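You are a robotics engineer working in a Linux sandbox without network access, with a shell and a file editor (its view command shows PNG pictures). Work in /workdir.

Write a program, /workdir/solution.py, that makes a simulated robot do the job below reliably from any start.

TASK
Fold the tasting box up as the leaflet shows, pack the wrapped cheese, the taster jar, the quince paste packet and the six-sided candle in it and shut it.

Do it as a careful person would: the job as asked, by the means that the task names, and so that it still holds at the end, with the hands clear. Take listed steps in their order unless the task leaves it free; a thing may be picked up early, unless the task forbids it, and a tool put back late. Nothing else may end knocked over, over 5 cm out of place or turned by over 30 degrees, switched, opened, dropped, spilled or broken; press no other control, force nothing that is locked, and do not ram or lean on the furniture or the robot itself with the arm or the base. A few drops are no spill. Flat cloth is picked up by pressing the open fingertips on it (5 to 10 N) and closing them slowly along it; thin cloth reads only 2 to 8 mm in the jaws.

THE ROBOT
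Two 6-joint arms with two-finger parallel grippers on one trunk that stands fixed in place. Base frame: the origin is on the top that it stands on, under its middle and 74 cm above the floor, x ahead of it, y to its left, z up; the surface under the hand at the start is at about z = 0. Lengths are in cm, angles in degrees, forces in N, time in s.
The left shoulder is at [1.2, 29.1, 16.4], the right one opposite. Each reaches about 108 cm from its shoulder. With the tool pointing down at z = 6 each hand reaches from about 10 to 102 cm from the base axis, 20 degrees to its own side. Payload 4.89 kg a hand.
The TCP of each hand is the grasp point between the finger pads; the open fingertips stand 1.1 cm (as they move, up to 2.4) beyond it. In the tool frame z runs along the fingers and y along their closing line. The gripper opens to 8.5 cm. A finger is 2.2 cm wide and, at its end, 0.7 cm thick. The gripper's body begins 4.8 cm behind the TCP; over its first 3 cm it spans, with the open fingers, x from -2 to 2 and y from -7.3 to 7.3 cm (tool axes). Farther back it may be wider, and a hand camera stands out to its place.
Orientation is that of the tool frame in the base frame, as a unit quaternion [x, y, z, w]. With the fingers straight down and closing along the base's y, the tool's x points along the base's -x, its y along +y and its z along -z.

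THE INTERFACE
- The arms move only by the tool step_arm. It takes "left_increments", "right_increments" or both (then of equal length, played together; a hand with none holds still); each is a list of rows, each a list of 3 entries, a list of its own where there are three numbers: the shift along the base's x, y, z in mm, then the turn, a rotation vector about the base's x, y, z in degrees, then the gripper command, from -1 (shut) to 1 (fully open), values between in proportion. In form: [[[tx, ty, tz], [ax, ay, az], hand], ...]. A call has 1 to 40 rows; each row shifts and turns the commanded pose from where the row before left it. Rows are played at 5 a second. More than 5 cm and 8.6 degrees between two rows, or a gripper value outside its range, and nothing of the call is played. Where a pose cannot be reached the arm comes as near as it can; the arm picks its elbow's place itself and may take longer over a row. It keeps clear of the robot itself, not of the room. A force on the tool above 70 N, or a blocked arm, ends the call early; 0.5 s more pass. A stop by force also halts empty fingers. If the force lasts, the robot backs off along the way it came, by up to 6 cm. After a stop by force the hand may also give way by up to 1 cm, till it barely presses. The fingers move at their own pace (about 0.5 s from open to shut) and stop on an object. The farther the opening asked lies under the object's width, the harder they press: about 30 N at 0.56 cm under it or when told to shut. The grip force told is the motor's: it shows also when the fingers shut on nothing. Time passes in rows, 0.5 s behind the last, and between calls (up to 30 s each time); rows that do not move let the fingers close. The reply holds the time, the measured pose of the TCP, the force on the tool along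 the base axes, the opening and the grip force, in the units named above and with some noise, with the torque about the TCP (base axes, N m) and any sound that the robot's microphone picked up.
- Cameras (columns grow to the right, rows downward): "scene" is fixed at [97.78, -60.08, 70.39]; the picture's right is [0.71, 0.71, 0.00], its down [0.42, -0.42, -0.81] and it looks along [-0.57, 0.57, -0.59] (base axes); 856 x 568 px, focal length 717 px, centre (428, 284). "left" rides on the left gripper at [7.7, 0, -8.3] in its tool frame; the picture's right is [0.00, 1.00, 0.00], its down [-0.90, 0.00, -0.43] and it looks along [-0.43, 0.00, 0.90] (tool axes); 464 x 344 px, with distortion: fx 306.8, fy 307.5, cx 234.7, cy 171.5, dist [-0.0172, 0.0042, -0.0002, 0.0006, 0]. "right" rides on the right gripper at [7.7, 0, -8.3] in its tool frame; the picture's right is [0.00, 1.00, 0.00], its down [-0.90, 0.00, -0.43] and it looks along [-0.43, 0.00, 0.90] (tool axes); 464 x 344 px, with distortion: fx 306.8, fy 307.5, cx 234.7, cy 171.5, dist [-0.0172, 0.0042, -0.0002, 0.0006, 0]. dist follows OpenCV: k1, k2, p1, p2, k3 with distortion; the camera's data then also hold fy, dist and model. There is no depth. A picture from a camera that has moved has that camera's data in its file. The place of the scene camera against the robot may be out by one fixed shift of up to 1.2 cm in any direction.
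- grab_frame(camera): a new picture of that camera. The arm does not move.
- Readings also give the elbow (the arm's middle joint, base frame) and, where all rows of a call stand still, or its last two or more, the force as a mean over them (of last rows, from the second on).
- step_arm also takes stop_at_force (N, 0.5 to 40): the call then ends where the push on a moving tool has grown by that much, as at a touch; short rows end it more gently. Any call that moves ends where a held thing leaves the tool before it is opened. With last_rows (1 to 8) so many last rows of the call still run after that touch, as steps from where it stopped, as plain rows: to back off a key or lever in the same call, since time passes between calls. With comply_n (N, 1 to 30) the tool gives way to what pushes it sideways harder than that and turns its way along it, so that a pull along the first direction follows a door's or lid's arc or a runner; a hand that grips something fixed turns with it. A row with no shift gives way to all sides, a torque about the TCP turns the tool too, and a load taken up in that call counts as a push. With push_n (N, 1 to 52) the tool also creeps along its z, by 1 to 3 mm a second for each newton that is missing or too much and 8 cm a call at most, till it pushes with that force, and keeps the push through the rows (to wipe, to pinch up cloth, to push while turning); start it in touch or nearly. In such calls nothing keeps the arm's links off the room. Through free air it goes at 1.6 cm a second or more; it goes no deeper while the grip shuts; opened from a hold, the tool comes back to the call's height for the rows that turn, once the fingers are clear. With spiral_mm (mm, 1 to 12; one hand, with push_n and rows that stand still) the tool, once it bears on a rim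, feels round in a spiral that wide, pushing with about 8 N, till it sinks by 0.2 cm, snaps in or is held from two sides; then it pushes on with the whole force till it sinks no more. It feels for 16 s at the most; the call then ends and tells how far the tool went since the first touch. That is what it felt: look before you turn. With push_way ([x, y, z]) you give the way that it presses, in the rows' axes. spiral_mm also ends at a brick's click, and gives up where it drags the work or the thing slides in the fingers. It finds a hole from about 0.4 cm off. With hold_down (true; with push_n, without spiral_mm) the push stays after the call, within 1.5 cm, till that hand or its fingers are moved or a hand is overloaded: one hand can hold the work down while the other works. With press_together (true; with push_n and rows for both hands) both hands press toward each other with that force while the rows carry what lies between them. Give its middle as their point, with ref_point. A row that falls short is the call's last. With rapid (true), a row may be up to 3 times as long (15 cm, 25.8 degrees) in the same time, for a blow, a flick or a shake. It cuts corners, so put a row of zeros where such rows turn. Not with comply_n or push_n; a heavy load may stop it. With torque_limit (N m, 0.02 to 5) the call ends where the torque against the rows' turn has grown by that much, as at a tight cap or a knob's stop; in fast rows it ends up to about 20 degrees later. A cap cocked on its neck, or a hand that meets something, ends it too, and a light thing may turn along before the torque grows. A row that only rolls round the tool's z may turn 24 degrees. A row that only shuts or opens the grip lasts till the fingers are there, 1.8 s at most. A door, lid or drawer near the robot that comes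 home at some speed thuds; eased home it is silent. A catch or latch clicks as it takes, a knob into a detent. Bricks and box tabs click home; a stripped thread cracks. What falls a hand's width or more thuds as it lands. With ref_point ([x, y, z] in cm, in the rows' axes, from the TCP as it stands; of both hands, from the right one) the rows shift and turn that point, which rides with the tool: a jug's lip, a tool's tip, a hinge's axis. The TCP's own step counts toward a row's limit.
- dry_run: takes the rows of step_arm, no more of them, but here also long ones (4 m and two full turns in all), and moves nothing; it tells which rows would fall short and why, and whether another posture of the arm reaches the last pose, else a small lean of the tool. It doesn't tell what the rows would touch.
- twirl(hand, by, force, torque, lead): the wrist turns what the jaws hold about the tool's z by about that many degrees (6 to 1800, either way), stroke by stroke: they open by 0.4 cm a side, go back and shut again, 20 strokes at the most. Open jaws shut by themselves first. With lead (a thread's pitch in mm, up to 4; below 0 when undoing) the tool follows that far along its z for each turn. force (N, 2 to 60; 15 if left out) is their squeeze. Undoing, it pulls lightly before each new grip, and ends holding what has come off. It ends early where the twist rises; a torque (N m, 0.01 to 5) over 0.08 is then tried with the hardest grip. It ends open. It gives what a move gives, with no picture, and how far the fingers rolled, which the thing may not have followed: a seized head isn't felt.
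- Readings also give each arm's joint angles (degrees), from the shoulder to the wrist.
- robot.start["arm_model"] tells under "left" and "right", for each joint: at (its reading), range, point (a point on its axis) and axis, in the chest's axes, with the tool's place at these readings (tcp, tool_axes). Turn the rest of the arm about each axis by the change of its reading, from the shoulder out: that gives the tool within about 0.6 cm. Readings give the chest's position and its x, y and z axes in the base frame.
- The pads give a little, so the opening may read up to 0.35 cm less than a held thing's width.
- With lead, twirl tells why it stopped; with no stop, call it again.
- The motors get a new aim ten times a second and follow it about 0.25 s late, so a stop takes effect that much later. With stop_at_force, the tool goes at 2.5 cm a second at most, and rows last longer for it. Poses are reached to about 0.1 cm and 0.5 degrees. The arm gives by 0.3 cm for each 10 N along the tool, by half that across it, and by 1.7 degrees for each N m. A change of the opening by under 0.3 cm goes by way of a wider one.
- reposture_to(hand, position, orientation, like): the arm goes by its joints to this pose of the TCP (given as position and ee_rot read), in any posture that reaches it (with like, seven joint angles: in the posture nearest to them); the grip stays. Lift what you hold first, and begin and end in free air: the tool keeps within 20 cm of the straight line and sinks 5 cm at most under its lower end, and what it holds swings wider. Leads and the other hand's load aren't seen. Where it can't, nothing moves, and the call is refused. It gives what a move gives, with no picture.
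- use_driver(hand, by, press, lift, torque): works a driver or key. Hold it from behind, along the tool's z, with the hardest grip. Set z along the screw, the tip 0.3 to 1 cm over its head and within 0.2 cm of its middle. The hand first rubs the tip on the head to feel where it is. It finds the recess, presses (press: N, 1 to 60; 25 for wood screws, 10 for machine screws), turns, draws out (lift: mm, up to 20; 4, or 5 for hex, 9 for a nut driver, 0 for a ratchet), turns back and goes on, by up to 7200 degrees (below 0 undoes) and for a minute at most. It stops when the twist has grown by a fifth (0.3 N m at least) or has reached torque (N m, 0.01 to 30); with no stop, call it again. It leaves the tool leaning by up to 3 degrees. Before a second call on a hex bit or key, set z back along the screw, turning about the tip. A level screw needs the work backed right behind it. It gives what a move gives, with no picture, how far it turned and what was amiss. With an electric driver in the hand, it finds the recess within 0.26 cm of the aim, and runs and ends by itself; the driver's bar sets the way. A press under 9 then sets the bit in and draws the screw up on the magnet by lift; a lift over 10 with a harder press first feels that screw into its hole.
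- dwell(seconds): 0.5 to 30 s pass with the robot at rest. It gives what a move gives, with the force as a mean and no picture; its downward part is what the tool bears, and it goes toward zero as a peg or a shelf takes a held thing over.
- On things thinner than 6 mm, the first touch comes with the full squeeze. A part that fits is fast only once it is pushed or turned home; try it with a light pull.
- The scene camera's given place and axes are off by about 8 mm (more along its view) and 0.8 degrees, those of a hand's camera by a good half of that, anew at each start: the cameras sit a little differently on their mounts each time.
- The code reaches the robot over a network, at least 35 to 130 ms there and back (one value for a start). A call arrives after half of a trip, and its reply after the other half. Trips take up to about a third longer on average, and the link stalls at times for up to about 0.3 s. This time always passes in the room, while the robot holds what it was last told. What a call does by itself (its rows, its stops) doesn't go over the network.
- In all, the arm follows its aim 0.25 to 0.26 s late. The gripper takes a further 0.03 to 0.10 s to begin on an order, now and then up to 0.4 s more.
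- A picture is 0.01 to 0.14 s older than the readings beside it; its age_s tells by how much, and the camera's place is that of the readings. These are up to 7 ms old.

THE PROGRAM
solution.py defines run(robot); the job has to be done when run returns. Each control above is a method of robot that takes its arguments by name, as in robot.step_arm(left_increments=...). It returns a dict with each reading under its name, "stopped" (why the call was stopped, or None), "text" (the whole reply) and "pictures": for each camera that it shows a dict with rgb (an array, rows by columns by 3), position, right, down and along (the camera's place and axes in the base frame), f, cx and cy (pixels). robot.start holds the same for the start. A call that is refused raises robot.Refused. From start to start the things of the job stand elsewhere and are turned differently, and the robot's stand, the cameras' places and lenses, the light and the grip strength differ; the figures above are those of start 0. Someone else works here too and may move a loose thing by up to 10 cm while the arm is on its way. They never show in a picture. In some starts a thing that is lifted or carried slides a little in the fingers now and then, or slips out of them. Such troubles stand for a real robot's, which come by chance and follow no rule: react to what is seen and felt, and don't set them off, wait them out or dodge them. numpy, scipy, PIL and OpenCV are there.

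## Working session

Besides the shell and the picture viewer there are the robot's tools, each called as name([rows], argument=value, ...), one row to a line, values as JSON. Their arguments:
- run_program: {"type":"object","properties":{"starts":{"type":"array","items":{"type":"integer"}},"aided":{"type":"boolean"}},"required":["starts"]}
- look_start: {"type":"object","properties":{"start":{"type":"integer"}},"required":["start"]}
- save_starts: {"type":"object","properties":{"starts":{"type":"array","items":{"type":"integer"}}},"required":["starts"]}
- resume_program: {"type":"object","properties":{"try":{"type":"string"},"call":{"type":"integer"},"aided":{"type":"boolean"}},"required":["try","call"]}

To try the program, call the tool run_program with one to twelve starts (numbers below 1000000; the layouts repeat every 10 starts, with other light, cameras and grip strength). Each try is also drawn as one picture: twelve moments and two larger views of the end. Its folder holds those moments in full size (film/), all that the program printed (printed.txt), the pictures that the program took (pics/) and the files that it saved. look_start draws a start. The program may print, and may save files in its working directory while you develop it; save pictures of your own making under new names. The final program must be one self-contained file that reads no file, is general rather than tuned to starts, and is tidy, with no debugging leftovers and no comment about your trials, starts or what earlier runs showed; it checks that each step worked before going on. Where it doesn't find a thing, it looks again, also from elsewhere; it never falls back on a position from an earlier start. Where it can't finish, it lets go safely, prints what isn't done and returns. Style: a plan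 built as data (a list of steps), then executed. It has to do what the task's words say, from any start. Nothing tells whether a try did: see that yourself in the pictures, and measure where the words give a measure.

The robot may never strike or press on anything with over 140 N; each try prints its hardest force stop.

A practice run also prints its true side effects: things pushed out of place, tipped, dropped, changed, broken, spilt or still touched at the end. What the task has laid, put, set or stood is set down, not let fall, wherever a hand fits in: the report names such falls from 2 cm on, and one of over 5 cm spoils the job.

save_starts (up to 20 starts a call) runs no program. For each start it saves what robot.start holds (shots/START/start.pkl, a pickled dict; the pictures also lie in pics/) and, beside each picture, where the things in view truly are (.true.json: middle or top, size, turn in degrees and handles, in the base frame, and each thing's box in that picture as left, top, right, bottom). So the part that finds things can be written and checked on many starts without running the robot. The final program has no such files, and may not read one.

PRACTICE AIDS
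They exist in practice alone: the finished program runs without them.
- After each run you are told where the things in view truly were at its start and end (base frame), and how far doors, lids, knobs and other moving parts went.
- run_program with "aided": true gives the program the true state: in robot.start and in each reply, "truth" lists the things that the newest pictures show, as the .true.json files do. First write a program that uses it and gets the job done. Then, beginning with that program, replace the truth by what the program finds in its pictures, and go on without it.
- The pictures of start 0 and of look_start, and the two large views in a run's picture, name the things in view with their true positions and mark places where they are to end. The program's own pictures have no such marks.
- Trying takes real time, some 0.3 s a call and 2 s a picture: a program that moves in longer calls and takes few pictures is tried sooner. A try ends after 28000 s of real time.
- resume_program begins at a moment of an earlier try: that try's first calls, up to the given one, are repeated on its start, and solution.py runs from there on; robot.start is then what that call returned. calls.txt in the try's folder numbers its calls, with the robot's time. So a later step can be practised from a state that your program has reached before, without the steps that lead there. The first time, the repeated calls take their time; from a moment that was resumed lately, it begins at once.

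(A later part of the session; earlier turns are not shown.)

run_program(starts=[10,11,12,13,14,15,16,17,18,19], aided=true)

```text
start 10: the program ran to its end; ended at 1019 s after 556 calls; force stops 0; side effects: none; picture: runs/050_start10/film.png
truly, at the start (base frame, cm): tasting box middle [50.6, -12.3, 0.2], turned -15.0 degrees; wrapped cheese middle [29.0, -40.2, 1.4], turned 36.0 degrees; tasting box inside top [50.6, -12.2, 0.3], turned -15.0 degrees; taster jar middle [40.3, -36.4, 1.6], turned -117.0 degrees; quince paste packet middle [24.7, -26.8, 1.2], turned -24.0 degrees; six-sided candle middle [31.4, 38.2, 1.3], turned 139.0 degrees; tasting box back wall middle [53.8, -0.4, 0.2], turned to -0.0 degrees (shut 90.0, open 0.0); tasting box left back ear middle [42.4, 2.6, 0.2], turned to 0.0 degrees (shut 90.0, open 0.0); tasting box left side middle [39.2, -9.3, 0.2], turned to 0.0 degrees (shut 90.0, open 0.0); tasting box lid middle [56.8, 11.0, 0.2], turned to 0.0 degrees (shut 90.0, open 0.0); tasting box left lid wing middle [46.5, 14.1, 0.2], turned to 0.0 degrees (shut 90.0, open 0.0); tasting box right back ear middle [65.2, -3.5, 0.2], turned to 0.0 degrees (shut 90.0, open 0.0); tasting box right side middle [62.0, -15.4, 0.2], turned to -0.0 degrees (shut 90.0, open 0.0); tasting box front wall middle [47.4, -24.2, 0.2], turned to -0.0 degrees (shut 90.0, open 0.0); tasting box left front ear middle [36.0, -21.1, 0.2], turned to -0.0 degrees (shut 90.0, open 0.0); leaflet middle [17.6, 1.6, 13.3], turned 89.0 degrees
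truly, at the end (base frame, cm): tasting box middle [41.0, -36.2, 0.2], turned -9.0 degrees; tasting box wall top middle [39.6, -45.5, 5.4], turned to 92.7 degrees (shut 90.0, open 0.0); tasting box front wall middle [39.5, -45.8, 2.8], turned to 89.5 degrees (shut 90.0, open 0.0); tasting box inner wall middle [39.6, -45.1, 2.8], turned to 86.5 degrees (shut 90.0, open 0.0); tasting box lid middle [41.1, -35.5, 5.1], turned to 94.3 degrees (shut 90.0, open 0.0); tasting box back wall middle [42.5, -26.6, 2.8], turned to 87.8 degrees (shut 90.0, open 0.0); tasting box left side middle [31.9, -34.8, 2.8], turned to 89.7 degrees (shut 90.0, open 0.0); tasting box left lid wing middle [32.6, -34.5, 3.0], turned to 93.4 degrees (shut 90.0, open 0.0); tasting box right lid wing middle [49.6, -37.1, 3.0], turned to 93.0 degrees (shut 90.0, open 0.0); tasting box right side middle [50.0, -37.6, 2.8], turned to 89.9 degrees (shut 90.0, open 0.0); leaflet middle [18.2, 1.7, 13.3], turned 87.0 degrees
truly, parts that move: tasting box back wall turns from 90 (shut) to 0 (open) degrees: -0 at the start, -1.3 to 90.5 on the way, 87.8 at the end; tasting box left back ear turns from 90 (shut) to 0 (open) degrees: 0 at the start, -78.8 to 168.3 on the way, 89.5 at the end; tasting box left side turns from 90 (shut) to 0 (open) degrees: 0 at the start, 0 to 161.3 on the way, 89.7 at the end; tasting box lid turns from 90 (shut) to 0 (open) degrees: 0 at the start, -2.9 to 94.3 on the way, 94.3 at the end; tasting box left lid wing turns from 90 (shut) to 0 (open) degrees: 0 at the start, 0 to 167.8 on the way, 93.4 at the end; tasting box right back ear turns from 90 (shut) to 0 (open) degrees: 0 at the start, -78.9 to 169.7 on the way, 89.5 at the end; tasting box right side turns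 from 90 (shut) to 0 (open) degrees: -0 at the start, -0 to 161.5 on the way, 89.9 at the end; tasting box front wall turns from 90 (shut) to 0 (open) degrees: -0 at the start, -0 to 90.5 on the way, 89.5 at the end
left 0 clock 1019.2

start 11: the program ran to its end; ended at 1277 s after 685 calls; force stops 0; side effects: none; picture: runs/050_start11/film.png
truly, at the start (base frame, cm): tasting box middle [52.5, -8.8, 0.2], turned 4.0 degrees; wrapped cheese middle [42.9, -44.1, 1.4], turned -136.0 degrees; tasting box inside top [52.5, -8.7, 0.3], turned 4.0 degrees; taster jar middle [34.4, -40.1, 1.6], turned -14.0 degrees; quince paste packet middle [45.2, -35.8, 1.2], turned 4.0 degrees; six-sided candle middle [39.9, 36.2, 1.3], turned 111.0 degrees; tasting box back wall middle [51.6, 3.5, 0.2], turned to -0.0 degrees (shut 90.0, open 0.0); tasting box left back ear middle [39.8, 2.5, 0.2], turned to 0.0 degrees (shut 90.0, open 0.0); tasting box left side middle [40.7, -9.7, 0.2], turned to 0.0 degrees (shut 90.0, open 0.0); tasting box lid middle [50.8, 15.2, 0.2], turned to 0.0 degrees (shut 90.0, open 0.0); tasting box left lid wing middle [40.0, 14.8, 0.2], turned to 0.0 degrees (shut 90.0, open 0.0); tasting box right back ear middle [63.4, 4.2, 0.2], turned to 0.0 degrees (shut 90.0, open 0.0); tasting box left front ear middle [41.6, -21.9, 0.2], turned to -0.0 degrees (shut 90.0, open 0.0); tasting box right side middle [64.3, -8.0, 0.2], turned to -0.0 degrees (shut 90.0, open 0.0); tasting box right lid wing middle [61.5, 16.3, 0.2], turned to 0.0 degrees (shut 90.0, open 0.0); leaflet middle [16.5, -2.3, 13.3], turned 89.0 degrees
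truly, at the end (base frame, cm): tasting box wall top middle [36.8, 8.8, 5.4], turned to 93.0 degrees (shut 90.0, open 0.0); tasting box lid middle [40.9, 17.9, 5.2], turned to 93.7 degrees (shut 90.0, open 0.0); tasting box back wall middle [44.7, 26.2, 2.8], turned to 87.7 degrees (shut 90.0, open 0.0); leaflet middle [18.9, -2.9, 13.3], turned 95.0 degrees; tasting box front wall middle [36.7, 8.5, 2.8], turned to 89.5 degrees (shut 90.0, open 0.0); tasting box inner wall middle [37.0, 9.1, 2.8], turned to 86.2 degrees (shut 90.0, open 0.0); tasting box lid flap middle [37.2, 9.5, 2.8], turned to 86.1 degrees (shut 90.0, open 0.0); tasting box left lid wing middle [33.0, 21.2, 3.1], turned to 92.9 degrees (shut 90.0, open 0.0); tasting box right lid wing middle [48.7, 14.1, 3.1], turned to 92.5 degrees (shut 90.0, open 0.0); tasting box left side middle [32.3, 21.1, 2.8], turned to 90.0 degrees (shut 90.0, open 0.0); tasting box right side middle [49.0, 13.5, 2.8], turned to 90.8 degrees (shut 90.0, open 0.0)
truly, parts that move: tasting box back wall turns from 90 (shut) to 0 (open) degrees: -0 at the start, -0.1 to 90.5 on the way, 87.7 at the end; tasting box left back ear turns from 90 (shut) to 0 (open) degrees: 0 at the start, -77.9 to 168.7 on the way, 89.5 at the end; tasting box left side turns from 90 (shut) to 0 (open) degrees: 0 at the start, 0 to 160.9 on the way, 90 at the end; tasting box lid turns from 90 (shut) to 0 (open) degrees: 0 at the start, -2.9 to 93.7 on the way, 93.7 at the end; tasting box left lid wing turns from 90 (shut) to 0 (open) degrees: 0 at the start, 0 to 166.8 on the way, 92.9 at the end; tasting box right back ear turns from 90 (shut) to 0 (open) degrees: 0 at the start, -78.9 to 169.1 on the way, 89.5 at the end; tasting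 box left front ear turns from 90 (shut) to 0 (open) degrees: -0 at the start, -77.9 to 151.5 on the way, 89.6 at the end; tasting box right side turns from 90 (shut) to 0 (open) degrees: -0 at the start, -0 to 161.5 on the way, 90.8 at the end
fold up the back wall: the back wall slips off the fingers
pack the jar: the jar is not in the fingers
left 0 clock 1276.1

start 12: the program ran to its end; ended at 837 s after 488 calls; force stops 0; side effects: none; picture: runs/050_start12/film.png
truly, at the start (base frame, cm): tasting box middle [27.6, 7.6, 0.2], turned 33.0 degrees; wrapped cheese middle [22.3, -38.8, 1.4], turned -104.0 degrees; tasting box inside top [27.5, 7.7, 0.3], turned 33.0 degrees; taster jar middle [27.4, -25.4, 1.6], turned -93.0 degrees; six-sided candle middle [30.0, 39.7, 1.3], turned -102.0 degrees; tasting box right front ear middle [44.1, 3.8, 0.2], turned to -0.0 degrees (shut 90.0, open 0.0); tasting box right side middle [37.4, 14.1, 0.2], turned to 0.0 degrees (shut 90.0, open 0.0); tasting box wall top middle [36.0, -5.2, 0.2], turned to -0.0 degrees (shut 90.0, open 0.0); tasting box inner wall middle [37.6, -7.7, 0.2], turned to -0.0 degrees (shut 90.0, open 0.0); tasting box front wall middle [34.3, -2.7, 0.2], turned to -0.0 degrees (shut 90.0, open 0.0); tasting box right back ear middle [30.7, 24.3, 0.2], turned to 0.0 degrees (shut 90.0, open 0.0)
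truly, at the end (base frame, cm): tasting box middle [35.8, -12.8, 0.2], turned -13.0 degrees; wrapped cheese middle [22.3, -38.8, 1.4], turned -104.0 degrees; tasting box inside top [35.8, -12.6, 0.3], turned -13.0 degrees; taster jar middle [27.4, -25.4, 1.6], turned -93.0 degrees; quince paste packet middle [3.1, -26.2, 1.2], turned -141.0 degrees; six-sided candle middle [30.0, 39.7, 1.3], turned -102.0 degrees
truly, parts that move: tasting box right front ear turns from 90 (shut) to 0 (open) degrees: -0 at the start, -78.8 to 153.8 on the way, 89.6 at the end; tasting box right side turns from 90 (shut) to 0 (open) degrees: 0 at the start, 0 to 161.2 on the way, 90.9 at the end; tasting box wall top turns from 90 (shut) to 0 (open) degrees: -0 at the start, -0 to 97.1 on the way, 91.9 at the end; tasting box inner wall turns from 90 (shut) to 0 (open) degrees: -0 at the start, -0 to 109.3 on the way, 87.3 at the end; tasting box front wall turns from 90 (shut) to 0 (open) degrees: -0 at the start, -0 to 90.6 on the way, 89.5 at the end; tasting box right back ear turns from 90 (shut) to 0 (open) degrees: 0 at the start, -78.7 to 167.5 on the way, 91 at the end; tasting box left side turns from 90 (shut) to 0 (open) degrees: 0 at the start, 0 to 161.2 on the way, 90.9 at the end; tasting box left front ear turns from 90 (shut) to 0 (open) degrees: -0 at the start, -78.9 to 153.2 on the way, 89.6 at the end
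fold up the front wall: the front wall slips off the fingers
pack the cheese: the cheese cannot be moved to a better place
pack the cheese: the cheese cannot be moved to a better place
pack the cheese: the cheese cannot be moved to a better place
pack the cheese: the cheese cannot be moved to a better place
left 6 clock 837.1

start 13: the program ran to its end; ended at 1106 s after 659 calls; force stops 5, the hardest at 70 N; side effects: tasting box lid is still touched; picture: runs/050_start13/film.png
truly, at the start (base frame, cm): tasting box middle [18.3, 2.4, 0.2], turned -25.0 degrees; wrapped cheese middle [27.7, -22.2, 1.4], turned 81.0 degrees; taster jar middle [13.3, -24.8, 1.6], turned -134.0 degrees; quince paste packet middle [2.9, -24.8, 1.2], turned 141.0 degrees; six-sided candle middle [20.2, 42.8, 1.3], turned 27.0 degrees; tasting box right lid wing middle [38.5, 19.9, 0.2], turned to 0.0 degrees (shut 90.0, open 0.0); tasting box right back ear middle [34.2, 8.4, 0.2], turned to 0.0 degrees (shut 90.0, open 0.0); tasting box right side middle [29.0, -2.7, 0.2], turned to 0.0 degrees (shut 90.0, open 0.0); tasting box lid middle [28.6, 24.2, 0.2], turned to -0.0 degrees (shut 90.0, open 0.0); tasting box lid flap middle [33.4, 34.5, 0.2], turned to 0.0 degrees (shut 90.0, open 0.0); tasting box back wall middle [23.5, 13.5, 0.2], turned to -0.0 degrees (shut 90.0, open 0.0); tasting box right front ear middle [23.7, -13.7, 0.2], turned to -0.0 degrees (shut 90.0, open 0.0)
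truly, at the end (base frame, cm): tasting box middle [21.8, -22.5, 0.2], turned -3.0 degrees; tasting box inside top [21.8, -22.3, 0.3], turned -3.0 degrees; taster jar middle [-29.9, -33.1, 1.6], turned -12.0 degrees; quince paste packet middle [2.9, -24.8, 1.2], turned 141.0 degrees; six-sided candle middle [23.8, 62.9, 1.3], turned 30.0 degrees; tasting box lid flap middle [23.7, 12.9, 0.5], turned to 9.6 degrees (shut 90.0, open 0.0); tasting box lid middle [23.1, 1.6, 0.2], turned to 0.0 degrees (shut 90.0, open 0.0); tasting box back wall middle [22.5, -10.2, 0.2], turned to 0.0 degrees (shut 90.0, open 0.0); tasting box left lid wing middle [14.6, 2.4, 2.2], turned to 94.2 degrees (shut 90.0, open 0.0); tasting box right lid wing middle [31.7, 1.5, 2.2], turned to 92.7 degrees (shut 90.0, open 0.0); tasting box left back ear middle [16.1, -12.9, 2.7], turned to 90.5 degrees (shut 90.0, open 0.0); tasting box right back ear middle [28.5, -13.7, 2.8], turned to 92.2 degrees (shut 90.0, open 0.0); tasting box left side middle [12.7, -22.0, 2.8], turned to 91.3 degrees (shut 90.0, open 0.0); tasting box right side middle [30.9, -23.0, 2.8], turned to 90.6 degrees (shut 90.0, open 0.0); tasting box inner wall middle [21.3, -31.5, 2.9], turned to 92.4 degrees (shut 90.0, open 0.0); tasting box wall top middle [21.2, -31.8, 5.5], turned to 86.8 degrees (shut 90.0, open 0.0)
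truly, parts that move: tasting box right lid wing turns from 90 (shut) to 0 (open) degrees: 0 at the start, 0 to 166.1 on the way, 92.7 at the end; tasting box right back ear turns from 90 (shut) to 0 (open) degrees: 0 at the start, -78.8 to 169.7 on the way, 92.2 at the end; tasting box right side turns from 90 (shut) to 0 (open) degrees: 0 at the start, 0 to 161.4 on the way, 90.6 at the end; tasting box lid turns from 90 (shut) to 0 (open) degrees: -0 at the start, -3.3 to 12.5 on the way, 0 at the end; tasting box lid flap turns from 90 (shut) to 0 (open) degrees: 0 at the start, -0.1 to 29.4 on the way, 9.6 at the end; tasting box back wall turns from 90 (shut) to 0 (open) degrees: -0 at the start, -1.7 to 88.9 on the way, 0 at the end; tasting box right front ear turns from 90 (shut) to 0 (open) degrees: -0 at the start, -78.9 to 152.5 on the way, 89.6 at the end; tasting box front wall turns from 90 (shut) to 0 (open) degrees: -0 at the start, -0 to 90.5 on the way, 89.5 at the end
fold up the left side: it did not stay
fold up the back wall: the box cannot be seen well enough
fold up the back wall: the box cannot be seen well enough
fold up the back wall: the box cannot be seen well enough
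fold up the left wing: stopped in row 4 (left hand): the force on the tool passed its limit at 70 N (the readings are from after the stop); the commanded pose is now the measured one
fold up the flap: stopped in row 4 (left hand): the force on the tool passed its limit at 70 N (the readings are from after the stop); the commanded pose is now the measured one
fold up the flap: stopped in row 4 (left hand): the force on the tool passed its limit at 70 N (the readings are from after the stop); the commanded pose is now the measured one
fold up the flap: stopped in row 4 (left hand): the force on the tool passed its limit at 70 N (the readings are from after the stop); the commanded pose is now the measured one
fold up the flap: stopped in row 3 (left hand): the force on the tool passed its limit at 70 N (the readings are from after the stop); the commanded pose is now the measured one
left 7 clock 1105.9

start 14: the program ran to its end; ended at 1022 s after 578 calls; force stops 1, the hardest at 70 N; side effects: none; picture: runs/050_start14/film.png
truly, at the start (base frame, cm): tasting box middle [21.7, 0.8, 0.2], turned 25.0 degrees; tasting box inside top [21.6, 1.0, 0.3], turned 25.0 degrees; taster jar middle [16.9, -22.3, 1.6], turned -96.0 degrees; quince paste packet middle [19.6, -33.7, 1.2], turned -4.0 degrees; six-sided candle middle [29.9, 50.6, 1.3], turned 105.0 degrees; tasting box right side middle [32.3, 5.9, 0.2], turned to 0.0 degrees (shut 90.0, open 0.0)
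truly, at the end (base frame, cm): tasting box middle [25.6, -8.4, 0.2], turned -59.0 degrees; tasting box wall top middle [17.6, -13.3, 5.4], turned to 92.0 degrees (shut 90.0, open 0.0); tasting box front wall middle [17.4, -13.5, 2.8], turned to 89.5 degrees (shut 90.0, open 0.0); tasting box inner wall middle [18.0, -13.1, 2.8], turned to 87.2 degrees (shut 90.0, open 0.0); tasting box lid flap middle [18.4, -12.9, 2.7], turned to 85.9 degrees (shut 90.0, open 0.0); tasting box lid middle [26.3, -8.1, 5.2], turned to 93.9 degrees (shut 90.0, open 0.0); tasting box back wall middle [34.0, -3.4, 2.8], turned to 87.8 degrees (shut 90.0, open 0.0); tasting box right lid wing middle [30.4, -15.6, 3.1], turned to 92.6 degrees (shut 90.0, open 0.0); tasting box left side middle [21.0, -0.7, 2.8], turned to 91.3 degrees (shut 90.0, open 0.0); tasting box right side middle [30.4, -16.3, 2.8], turned to 89.7 degrees (shut 90.0, open 0.0); leaflet middle [-19.4, 16.4, 13.3], turned 87.0 degrees
truly, parts that move: tasting box right side turns from 90 (shut) to 0 (open) degrees: 0 at the start, 0 to 161.3 on the way, 89.7 at the end; tasting box left side turns from 90 (shut) to 0 (open) degrees: 0 at the start, 0 to 161 on the way, 91.3 at the end; tasting box back wall turns from 90 (shut) to 0 (open) degrees: -0 at the start, -0.8 to 90.5 on the way, 87.8 at the end; tasting box left back ear turns from 90 (shut) to 0 (open) degrees: 0 at the start, -78.2 to 167.9 on the way, 90 at the end; tasting box front wall turns from 90 (shut) to 0 (open) degrees: -0 at the start, -0 to 90.5 on the way, 89.5 at the end; tasting box left front ear turns from 90 (shut) to 0 (open) degrees: -0 at the start, -78.2 to 153.7 on the way, 89.6 at the end; tasting box right back ear turns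 from 90 (shut) to 0 (open) degrees: 0 at the start, -78.9 to 167.1 on the way, 89.9 at the end; tasting box wall top turns from 90 (shut) to 0 (open) degrees: -0 at the start, -0 to 96.8 on the way, 92 at the end
fold up the left wing: stopped in row 3 (left hand): the force on the tool passed its limit at 70 N (the readings are from after the stop); the commanded pose is now the measured one
shut the box: there is no way for the arms
left 0 clock 1021.5

start 15: the program ran to its end; ended at 1067 s after 557 calls; force stops 0; side effects: tasting box leaflet is still touched; picture: runs/050_start15/film.png
truly, at the start (base frame, cm): tasting box middle [48.5, -5.1, 0.2], turned 3.0 degrees; wrapped cheese middle [56.2, -30.7, 1.4], turned 122.0 degrees; tasting box inside top [48.5, -4.9, 0.3], turned 3.0 degrees; taster jar middle [33.1, -33.2, 1.6], turned -99.0 degrees; quince paste packet middle [25.3, -18.0, 1.2], turned -149.0 degrees; six-sided candle middle [61.3, 30.1, 1.3], turned 149.0 degrees; tasting box right back ear middle [59.6, 7.8, 0.2], turned to 0.0 degrees (shut 90.0, open 0.0); tasting box right front ear middle [61.0, -16.6, 0.2], turned to -0.0 degrees (shut 90.0, open 0.0); tasting box right side middle [60.3, -4.4, 0.2], turned to 0.0 degrees (shut 90.0, open 0.0); tasting box right lid wing middle [57.8, 20.0, 0.2], turned to 0.0 degrees (shut 90.0, open 0.0); tasting box inner wall middle [49.6, -23.3, 0.2], turned to -0.0 degrees (shut 90.0, open 0.0); tasting box back wall middle [47.8, 7.2, 0.2], turned to -0.0 degrees (shut 90.0, open 0.0); tasting box wall top middle [49.4, -20.4, 0.2], turned to -0.0 degrees (shut 90.0, open 0.0); tasting box front wall middle [49.2, -17.4, 0.2], turned to -0.0 degrees (shut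 90.0, open 0.0); tasting box lid middle [47.1, 19.0, 0.2], turned to 0.0 degrees (shut 90.0, open 0.0); tasting box left back ear middle [36.0, 6.4, 0.2], turned to 0.0 degrees (shut 90.0, open 0.0)
truly, at the end (base frame, cm): tasting box middle [38.6, -20.1, 0.2], turned -10.0 degrees; tasting box wall top middle [36.9, -29.3, 5.4], turned to 92.6 degrees (shut 90.0, open 0.0); leaflet middle [53.1, 37.9, 13.3], turned 87.0 degrees; tasting box front wall middle [36.8, -29.6, 2.8], turned to 89.5 degrees (shut 90.0, open 0.0); tasting box inner wall middle [36.9, -28.9, 2.8], turned to 86.6 degrees (shut 90.0, open 0.0); tasting box lid flap middle [37.0, -28.5, 2.7], turned to 85.7 degrees (shut 90.0, open 0.0); tasting box lid middle [38.7, -19.4, 5.2], turned to 94.1 degrees (shut 90.0, open 0.0); tasting box right lid wing middle [47.1, -21.2, 3.1], turned to 91.5 degrees (shut 90.0, open 0.0); tasting box right side middle [47.6, -21.7, 2.8], turned to 90.2 degrees (shut 90.0, open 0.0); tasting box left side middle [29.6, -18.4, 2.8], turned to 91.3 degrees (shut 90.0, open 0.0); tasting box back wall middle [40.3, -10.5, 2.8], turned to 87.7 degrees (shut 90.0, open 0.0)
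truly, parts that move: tasting box right back ear turns from 90 (shut) to 0 (open) degrees: 0 at the start, -78.9 to 168.3 on the way, 89.5 at the end; tasting box right front ear turns from 90 (shut) to 0 (open) degrees: -0 at the start, -78.8 to 153.8 on the way, 89.6 at the end; tasting box right side turns from 90 (shut) to 0 (open) degrees: 0 at the start, 0 to 161.5 on the way, 90.2 at the end; tasting box right lid wing turns from 90 (shut) to 0 (open) degrees: 0 at the start, -0.1 to 166.1 on the way, 91.5 at the end; tasting box inner wall turns from 90 (shut) to 0 (open) degrees: -0 at the start, -0 to 108.7 on the way, 86.6 at the end; tasting box back wall turns from 90 (shut) to 0 (open) degrees: -0 at the start, -0.8 to 90.5 on the way, 87.7 at the end; tasting box wall top turns from 90 (shut) to 0 (open) degrees: -0 at the start, -0 to 97.9 on the way, 92.6 at the end; tasting box front wall turns from 90 (shut) to 0 (open) degrees: -0 at the start, -0 to 90.5 on the way, 89.5 at the end
EXC
left 0 clock 1066.9

start 16: the program ran to its end; ended at 1126 s after 636 calls; force stops 2, the hardest at 70 N; side effects: none; picture: runs/050_start16/film.png
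truly, at the start (base frame, cm): tasting box middle [24.5, 4.2, 0.2], turned 14.0 degrees; tasting box inside top [24.4, 4.4, 0.3], turned 14.0 degrees; taster jar middle [32.5, -33.4, 1.6], turned -11.0 degrees; quince paste packet middle [16.8, -25.2, 1.2], turned 166.0 degrees; six-sided candle middle [31.3, 57.7, 1.3], turned -137.0 degrees; tasting box right front ear middle [38.8, -4.9, 0.2], turned to -0.0 degrees (shut 90.0, open 0.0); tasting box inner wall middle [28.8, -13.5, 0.2], turned to -0.0 degrees (shut 90.0, open 0.0); tasting box wall top middle [28.1, -10.7, 0.2], turned to -0.0 degrees (shut 90.0, open 0.0); tasting box front wall middle [27.4, -7.8, 0.2], turned to -0.0 degrees (shut 90.0, open 0.0)
truly, at the end (base frame, cm): tasting box middle [25.5, -8.6, 0.2], turned -58.0 degrees; tasting box wall top middle [17.5, -13.6, 5.5], turned to 84.3 degrees (shut 90.0, open 0.0); tasting box front wall middle [17.2, -13.7, 2.8], turned to 89.5 degrees (shut 90.0, open 0.0); tasting box inner wall middle [17.8, -13.4, 2.9], turned to 94.9 degrees (shut 90.0, open 0.0); tasting box lid middle [26.1, -8.3, 5.1], turned to 94.2 degrees (shut 90.0, open 0.0); tasting box back wall middle [33.8, -3.5, 2.8], turned to 87.7 degrees (shut 90.0, open 0.0); tasting box left lid wing middle [21.3, -1.1, 3.0], turned to 93.9 degrees (shut 90.0, open 0.0); tasting box right lid wing middle [30.4, -15.8, 3.0], turned to 91.7 degrees (shut 90.0, open 0.0); tasting box left side middle [20.7, -0.9, 2.8], turned to 91.3 degrees (shut 90.0, open 0.0); tasting box right side middle [30.3, -16.4, 2.8], turned to 90.0 degrees (shut 90.0, open 0.0); leaflet middle [-17.4, 9.3, 13.3], turned 95.0 degrees
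truly, parts that move: tasting box right front ear turns from 90 (shut) to 0 (open) degrees: -0 at the start, -78.9 to 153.4 on the way, 89.6 at the end; tasting box inner wall turns from 90 (shut) to 0 (open) degrees: -0 at the start, -0 to 110.4 on the way, 94.9 at the end; tasting box wall top turns from 90 (shut) to 0 (open) degrees: -0 at the start, -0 to 97.1 on the way, 84.3 at the end; tasting box front wall turns from 90 (shut) to 0 (open) degrees: -0 at the start, -0 to 90.7 on the way, 89.5 at the end; tasting box left front ear turns from 90 (shut) to 0 (open) degrees: -0 at the start, -78.9 to 151.5 on the way, 89.6 at the end; tasting box left side turns from 90 (shut) to 0 (open) degrees: 0 at the start, -0.1 to 161.2 on the way, 91.3 at the end; tasting box left back ear turns from 90 (shut) to 0 (open) degrees: 0 at the start, -78.9 to 167.6 on the way, 89.5 at the end; tasting box back wall turns from 90 (shut) to 0 (open) degrees: -0 at the start, -0.6 to 90.5 on the way, 87.7 at the end
fold up the left side: stopped in row 4 (left hand): the force on the tool passed its limit at 70 N (the readings are from after the stop); the commanded pose is now the measured one
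roll the inner wall over and click its tabs home: stopped in row 2 (left hand): the force on the tool passed its limit at 70 N (the readings are from after the stop); the commanded pose is now the measured one
fold up the back wall: the box cannot be seen well enough
fold up the back wall: the box cannot be seen well enough
left 0 clock 1125.5

start 17: the program ran to its end; ended at 696 s after 431 calls; force stops 4, the hardest at 70 N; side effects: none; picture: runs/050_start17/film.png
truly, at the start (base frame, cm): tasting box middle [21.0, 2.1, 0.2], turned -20.0 degrees; tasting box inside top [21.1, 2.3, 0.3], turned -20.0 degrees; taster jar middle [3.9, -17.0, 1.6], turned 63.0 degrees; quince paste packet middle [27.2, -20.8, 1.2], turned 144.0 degrees; six-sided candle middle [30.4, 44.6, 1.3], turned 129.0 degrees; tasting box right lid wing middle [39.4, 21.5, 0.2], turned to 0.0 degrees (shut 90.0, open 0.0); tasting box right back ear middle [36.2, 9.6, 0.2], turned to 0.0 degrees (shut 90.0, open 0.0); tasting box right front ear middle [28.0, -13.4, 0.2], turned to -0.0 degrees (shut 90.0, open 0.0); tasting box lid middle [29.2, 24.8, 0.2], turned to 0.0 degrees (shut 90.0, open 0.0); tasting box lid flap middle [33.0, 35.5, 0.2], turned to 0.0 degrees (shut 90.0, open 0.0); tasting box right side middle [32.1, -1.9, 0.2], turned to 0.0 degrees (shut 90.0, open 0.0); tasting box back wall middle [25.2, 13.7, 0.2], turned to -0.0 degrees (shut 90.0, open 0.0)
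truly, at the end (base frame, cm): tasting box middle [27.9, -15.9, 0.2], turned 0.0 degrees; wrapped cheese middle [24.8, -33.7, 1.4], turned 172.0 degrees; tasting box inside top [27.9, -15.7, 0.3], turned 0.0 degrees; taster jar middle [3.9, -17.0, 1.6], turned 63.0 degrees; six-sided candle middle [30.4, 44.6, 1.3], turned 129.0 degrees; tasting box wall top middle [27.9, -25.2, 5.4], turned to 93.0 degrees (shut 90.0, open 0.0); tasting box inner wall middle [27.9, -24.8, 2.8], turned to 86.2 degrees (shut 90.0, open 0.0); tasting box front wall middle [27.9, -25.5, 2.8], turned to 89.5 degrees (shut 90.0, open 0.0); tasting box left lid wing middle [17.0, 8.6, 0.2], turned to 1.0 degrees (shut 90.0, open 0.0); tasting box right side middle [37.0, -15.8, 2.8], turned to 90.4 degrees (shut 90.0, open 0.0); tasting box left side middle [18.8, -15.9, 2.8], turned to 91.4 degrees (shut 90.0, open 0.0); tasting box right back ear middle [34.0, -6.6, 2.8], turned to 91.4 degrees (shut 90.0, open 0.0); tasting box left back ear middle [21.7, -6.7, 2.7], turned to 91.9 degrees (shut 90.0, open 0.0); tasting box lid middle [27.8, 8.3, 0.2], turned to -0.4 degrees (shut 90.0, open 0.0); tasting box back wall middle [27.8, -3.5, 0.2], turned to 0.4 degrees (shut 90.0, open 0.0); tasting box lid flap middle [27.7, 19.6, 0.2], turned to -0.3 degrees (shut 90.0, open 0.0)
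truly, parts that move: tasting box right lid wing turns from 90 (shut) to 0 (open) degrees: 0 at the start, 0 to 0.1 on the way, 0 at the end; tasting box right back ear turns from 90 (shut) to 0 (open) degrees: 0 at the start, -78.9 to 168.2 on the way, 91.4 at the end; tasting box right front ear turns from 90 (shut) to 0 (open) degrees: -0 at the start, -78.8 to 152.9 on the way, 89.6 at the end; tasting box lid turns from 90 (shut) to 0 (open) degrees: 0 at the start, -0.6 to 0.1 on the way, -0.4 at the end; tasting box lid flap turns from 90 (shut) to 0 (open) degrees: 0 at the start, -0.3 to 0 on the way, -0.3 at the end; tasting box right side turns from 90 (shut) to 0 (open) degrees: 0 at the start, 0 to 161.4 on the way, 90.4 at the end; tasting box back wall turns from 90 (shut) to 0 (open) degrees: -0 at the start, -0.6 to 0.6 on the way, 0.4 at the end; tasting box left front ear turns from 90 (shut) to 0 (open) degrees: -0 at the start, -78.5 to 152.5 on the way, 89.6 at the end
fold up the back wall: stopped in row 4 (left hand): the force on the tool passed its limit at 70 N (the readings are from after the stop); the commanded pose is now the measured one
fold up the back wall: stopped in row 4 (left hand): the force on the tool passed its limit at 70 N (the readings are from after the stop); the commanded pose is now the measured one
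fold up the back wall: stopped in row 4 (left hand): the force on the tool passed its limit at 70 N (the readings are from after the stop); the commanded pose is now the measured one
fold up the back wall: stopped in row 4 (left hand): the force on the tool passed its limit at 70 N (the readings are from after the stop); the commanded pose is now the measured one
left 10 clock 696.0

start 18: the program ran to its end; ended at 1323 s after 714 calls; force stops 1, the hardest at 70 N; side effects: none; picture: runs/050_start18/film.png
truly, at the start (base frame, cm): tasting box middle [11.6, 24.3, 0.2], turned -179.0 degrees; wrapped cheese middle [0.9, 61.5, 1.4], turned 66.0 degrees; tasting box inside top [11.6, 24.2, 0.3], turned -179.0 degrees; quince paste packet middle [20.7, 59.7, 1.2], turned 12.0 degrees; six-sided candle middle [2.9, -24.9, 1.3], turned 41.0 degrees; leaflet middle [39.9, 3.7, 13.3], turned -87.0 degrees; tasting box left back ear middle [23.6, 12.3, 0.2], turned to 0.0 degrees (shut 90.0, open 0.0); tasting box left lid wing middle [22.8, 0.1, 0.2], turned to 0.0 degrees (shut 90.0, open 0.0); tasting box left side middle [23.4, 24.6, 0.2], turned to 0.0 degrees (shut 90.0, open 0.0); tasting box lid middle [12.0, 0.2, 0.2], turned to 0.0 degrees (shut 90.0, open 0.0); tasting box back wall middle [11.8, 12.0, 0.2], turned to -0.0 degrees (shut 90.0, open 0.0); tasting box lid flap middle [12.2, -11.1, 0.2], turned to 0.0 degrees (shut 90.0, open 0.0)
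truly, at the end (base frame, cm): tasting box middle [10.3, -16.5, 0.2], turned -120.0 degrees; tasting box inside top [10.4, -16.5, 0.3], turned -120.0 degrees; tasting box wall top middle [2.2, -11.8, 5.4], turned to 92.4 degrees (shut 90.0, open 0.0); tasting box front wall middle [1.9, -11.6, 2.8], turned to 89.5 degrees (shut 90.0, open 0.0); tasting box inner wall middle [2.5, -12.0, 2.8], turned to 86.8 degrees (shut 90.0, open 0.0); tasting box lid flap middle [2.9, -12.2, 2.9], turned to 86.3 degrees (shut 90.0, open 0.0); tasting box lid middle [10.9, -16.8, 5.3], turned to 93.5 degrees (shut 90.0, open 0.0); tasting box right side middle [5.7, -24.4, 2.8], turned to 89.9 degrees (shut 90.0, open 0.0); tasting box left lid wing middle [14.9, -9.2, 3.2], turned to 92.8 degrees (shut 90.0, open 0.0); tasting box left side middle [14.8, -8.6, 2.8], turned to 91.3 degrees (shut 90.0, open 0.0); tasting box back wall middle [18.7, -21.3, 2.8], turned to 87.7 degrees (shut 90.0, open 0.0); leaflet middle [39.9, 3.6, 13.3], turned -88.0 degrees
truly, parts that move: tasting box left back ear turns from 90 (shut) to 0 (open) degrees: 0 at the start, -78.9 to 168.9 on the way, 89.7 at the end; tasting box left lid wing turns from 90 (shut) to 0 (open) degrees: 0 at the start, 0 to 167.1 on the way, 92.8 at the end; tasting box left side turns from 90 (shut) to 0 (open) degrees: 0 at the start, 0 to 161.3 on the way, 91.3 at the end; tasting box lid turns from 90 (shut) to 0 (open) degrees: 0 at the start, -2.9 to 93.5 on the way, 93.5 at the end; tasting box back wall turns from 90 (shut) to 0 (open) degrees: -0 at the start, -1 to 90.5 on the way, 87.7 at the end; tasting box lid flap turns from 90 (shut) to 0 (open) degrees: 0 at the start, 0 to 122.3 on the way,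 86.3 at the end; tasting box right side turns from 90 (shut) to 0 (open) degrees: 0 at the start, 0 to 161 on the way, 89.9 at the end; tasting box right front ear turns from 90 (shut) to 0 (open) degrees: -0 at the start, -78.3 to 150.7 on the way, 89.6 at the end
fold up the right wing: stopped in row 4 (right hand): the force on the tool passed its limit at 70 N (the readings are from after the stop); the commanded pose is now the measured one
pack the quince paste: the quince paste is not in the fingers
fold the lid forward: it did not stay
left 0 clock 1323.0

start 19: the program ran to its end; ended at 974 s after 542 calls; force stops 0; side effects: none; picture: runs/050_start19/film.png
truly, at the start (base frame, cm): tasting box middle [48.8, -20.9, 0.2], turned -8.0 degrees; wrapped cheese middle [61.1, -45.7, 1.4], turned 150.0 degrees; tasting box inside top [48.8, -20.8, 0.3], turned -8.0 degrees; taster jar middle [45.6, -47.3, 1.6], turned 123.0 degrees; quince paste packet middle [27.1, -37.2, 1.2], turned 101.0 degrees; six-sided candle middle [38.6, 24.0, 1.3], turned -139.0 degrees; tasting box lid middle [52.1, 3.0, 0.2], turned to 0.0 degrees (shut 90.0, open 0.0); tasting box right lid wing middle [62.8, 1.9, 0.2], turned to 0.0 degrees (shut 90.0, open 0.0); tasting box back wall middle [50.5, -8.7, 0.2], turned to -0.0 degrees (shut 90.0, open 0.0); tasting box right back ear middle [62.2, -10.4, 0.2], turned to 0.0 degrees (shut 90.0, open 0.0); tasting box inner wall middle [46.4, -39.0, 0.2], turned to -0.0 degrees (shut 90.0, open 0.0); tasting box left lid wing middle [41.4, 4.8, 0.2], turned to 0.0 degrees (shut 90.0, open 0.0); tasting box lid flap middle [53.6, 14.2, 0.2], turned to 0.0 degrees (shut 90.0, open 0.0); tasting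 box wall top middle [46.8, -36.1, 0.2], turned to -0.0 degrees (shut 90.0, open 0.0); tasting box left back ear middle [38.8, -7.2, 0.2], turned to 0.0 degrees (shut 90.0, open 0.0); tasting box front wall middle [47.2, -33.2, 0.2], turned to -0.0 degrees (shut 90.0, open 0.0)
truly, at the end (base frame, cm): tasting box middle [37.4, -36.5, 0.2], turned -20.0 degrees; tasting box wall top middle [34.2, -45.3, 5.4], turned to 92.7 degrees (shut 90.0, open 0.0); tasting box lid middle [37.7, -35.9, 5.3], turned to 93.5 degrees (shut 90.0, open 0.0); tasting box back wall middle [40.8, -27.4, 2.8], turned to 87.7 degrees (shut 90.0, open 0.0); tasting box front wall middle [34.1, -45.6, 2.8], turned to 89.5 degrees (shut 90.0, open 0.0); tasting box inner wall middle [34.3, -45.0, 2.8], turned to 86.5 degrees (shut 90.0, open 0.0); tasting box lid flap middle [34.5, -44.5, 2.9], turned to 86.3 degrees (shut 90.0, open 0.0); tasting box left lid wing middle [29.5, -33.2, 3.2], turned to 93.0 degrees (shut 90.0, open 0.0); tasting box right lid wing middle [45.6, -39.1, 3.2], turned to 92.6 degrees (shut 90.0, open 0.0); tasting box left side middle [28.9, -33.4, 2.8], turned to 91.1 degrees (shut 90.0, open 0.0); tasting box right side middle [46.0, -39.7, 2.8], turned to 89.5 degrees (shut 90.0, open 0.0); leaflet middle [17.9, 1.4, 13.3], turned 89.0 degrees
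truly, parts that move: tasting box lid turns from 90 (shut) to 0 (open) degrees: 0 at the start, -2.6 to 93.5 on the way, 93.5 at the end; tasting box right lid wing turns from 90 (shut) to 0 (open) degrees: 0 at the start, 0 to 167.9 on the way, 92.6 at the end; tasting box back wall turns from 90 (shut) to 0 (open) degrees: -0 at the start, -1.6 to 90.5 on the way, 87.7 at the end; tasting box right back ear turns from 90 (shut) to 0 (open) degrees: 0 at the start, -78.9 to 169.5 on the way, 89.5 at the end; tasting box inner wall turns from 90 (shut) to 0 (open) degrees: -0 at the start, -0 to 109.8 on the way, 86.5 at the end; tasting box left lid wing turns from 90 (shut) to 0 (open) degrees: 0 at the start, 0 to 166.4 on the way, 93 at the end; tasting box lid flap turns from 90 (shut) to 0 (open) degrees: 0 at the start, 0 to 123 on the way, 86.3 at the end; tasting box wall top turns from 90 (shut) to 0 (open) degrees: -0 at the start, -0 to 97 on the way, 92.7 at the end
left 0 clock 973.3
```

```bash
cd /workdir; wc -l src/*.py; ls runs | tail -15
```

```text
  203 src/a_geometry.py
   97 src/b_motion.py
  118 src/c_box.py
  330 src/d_sight.py
  301 src/e_room.py
  384 src/f_steps.py
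  495 src/g_job.py
 1928 total
048_start5
049_start4
049_start5
049_start6
049_start9
050_start10
050_start11
050_start12
050_start13
050_start14
050_start15
050_start16
050_start17
050_start18
050_start19
```

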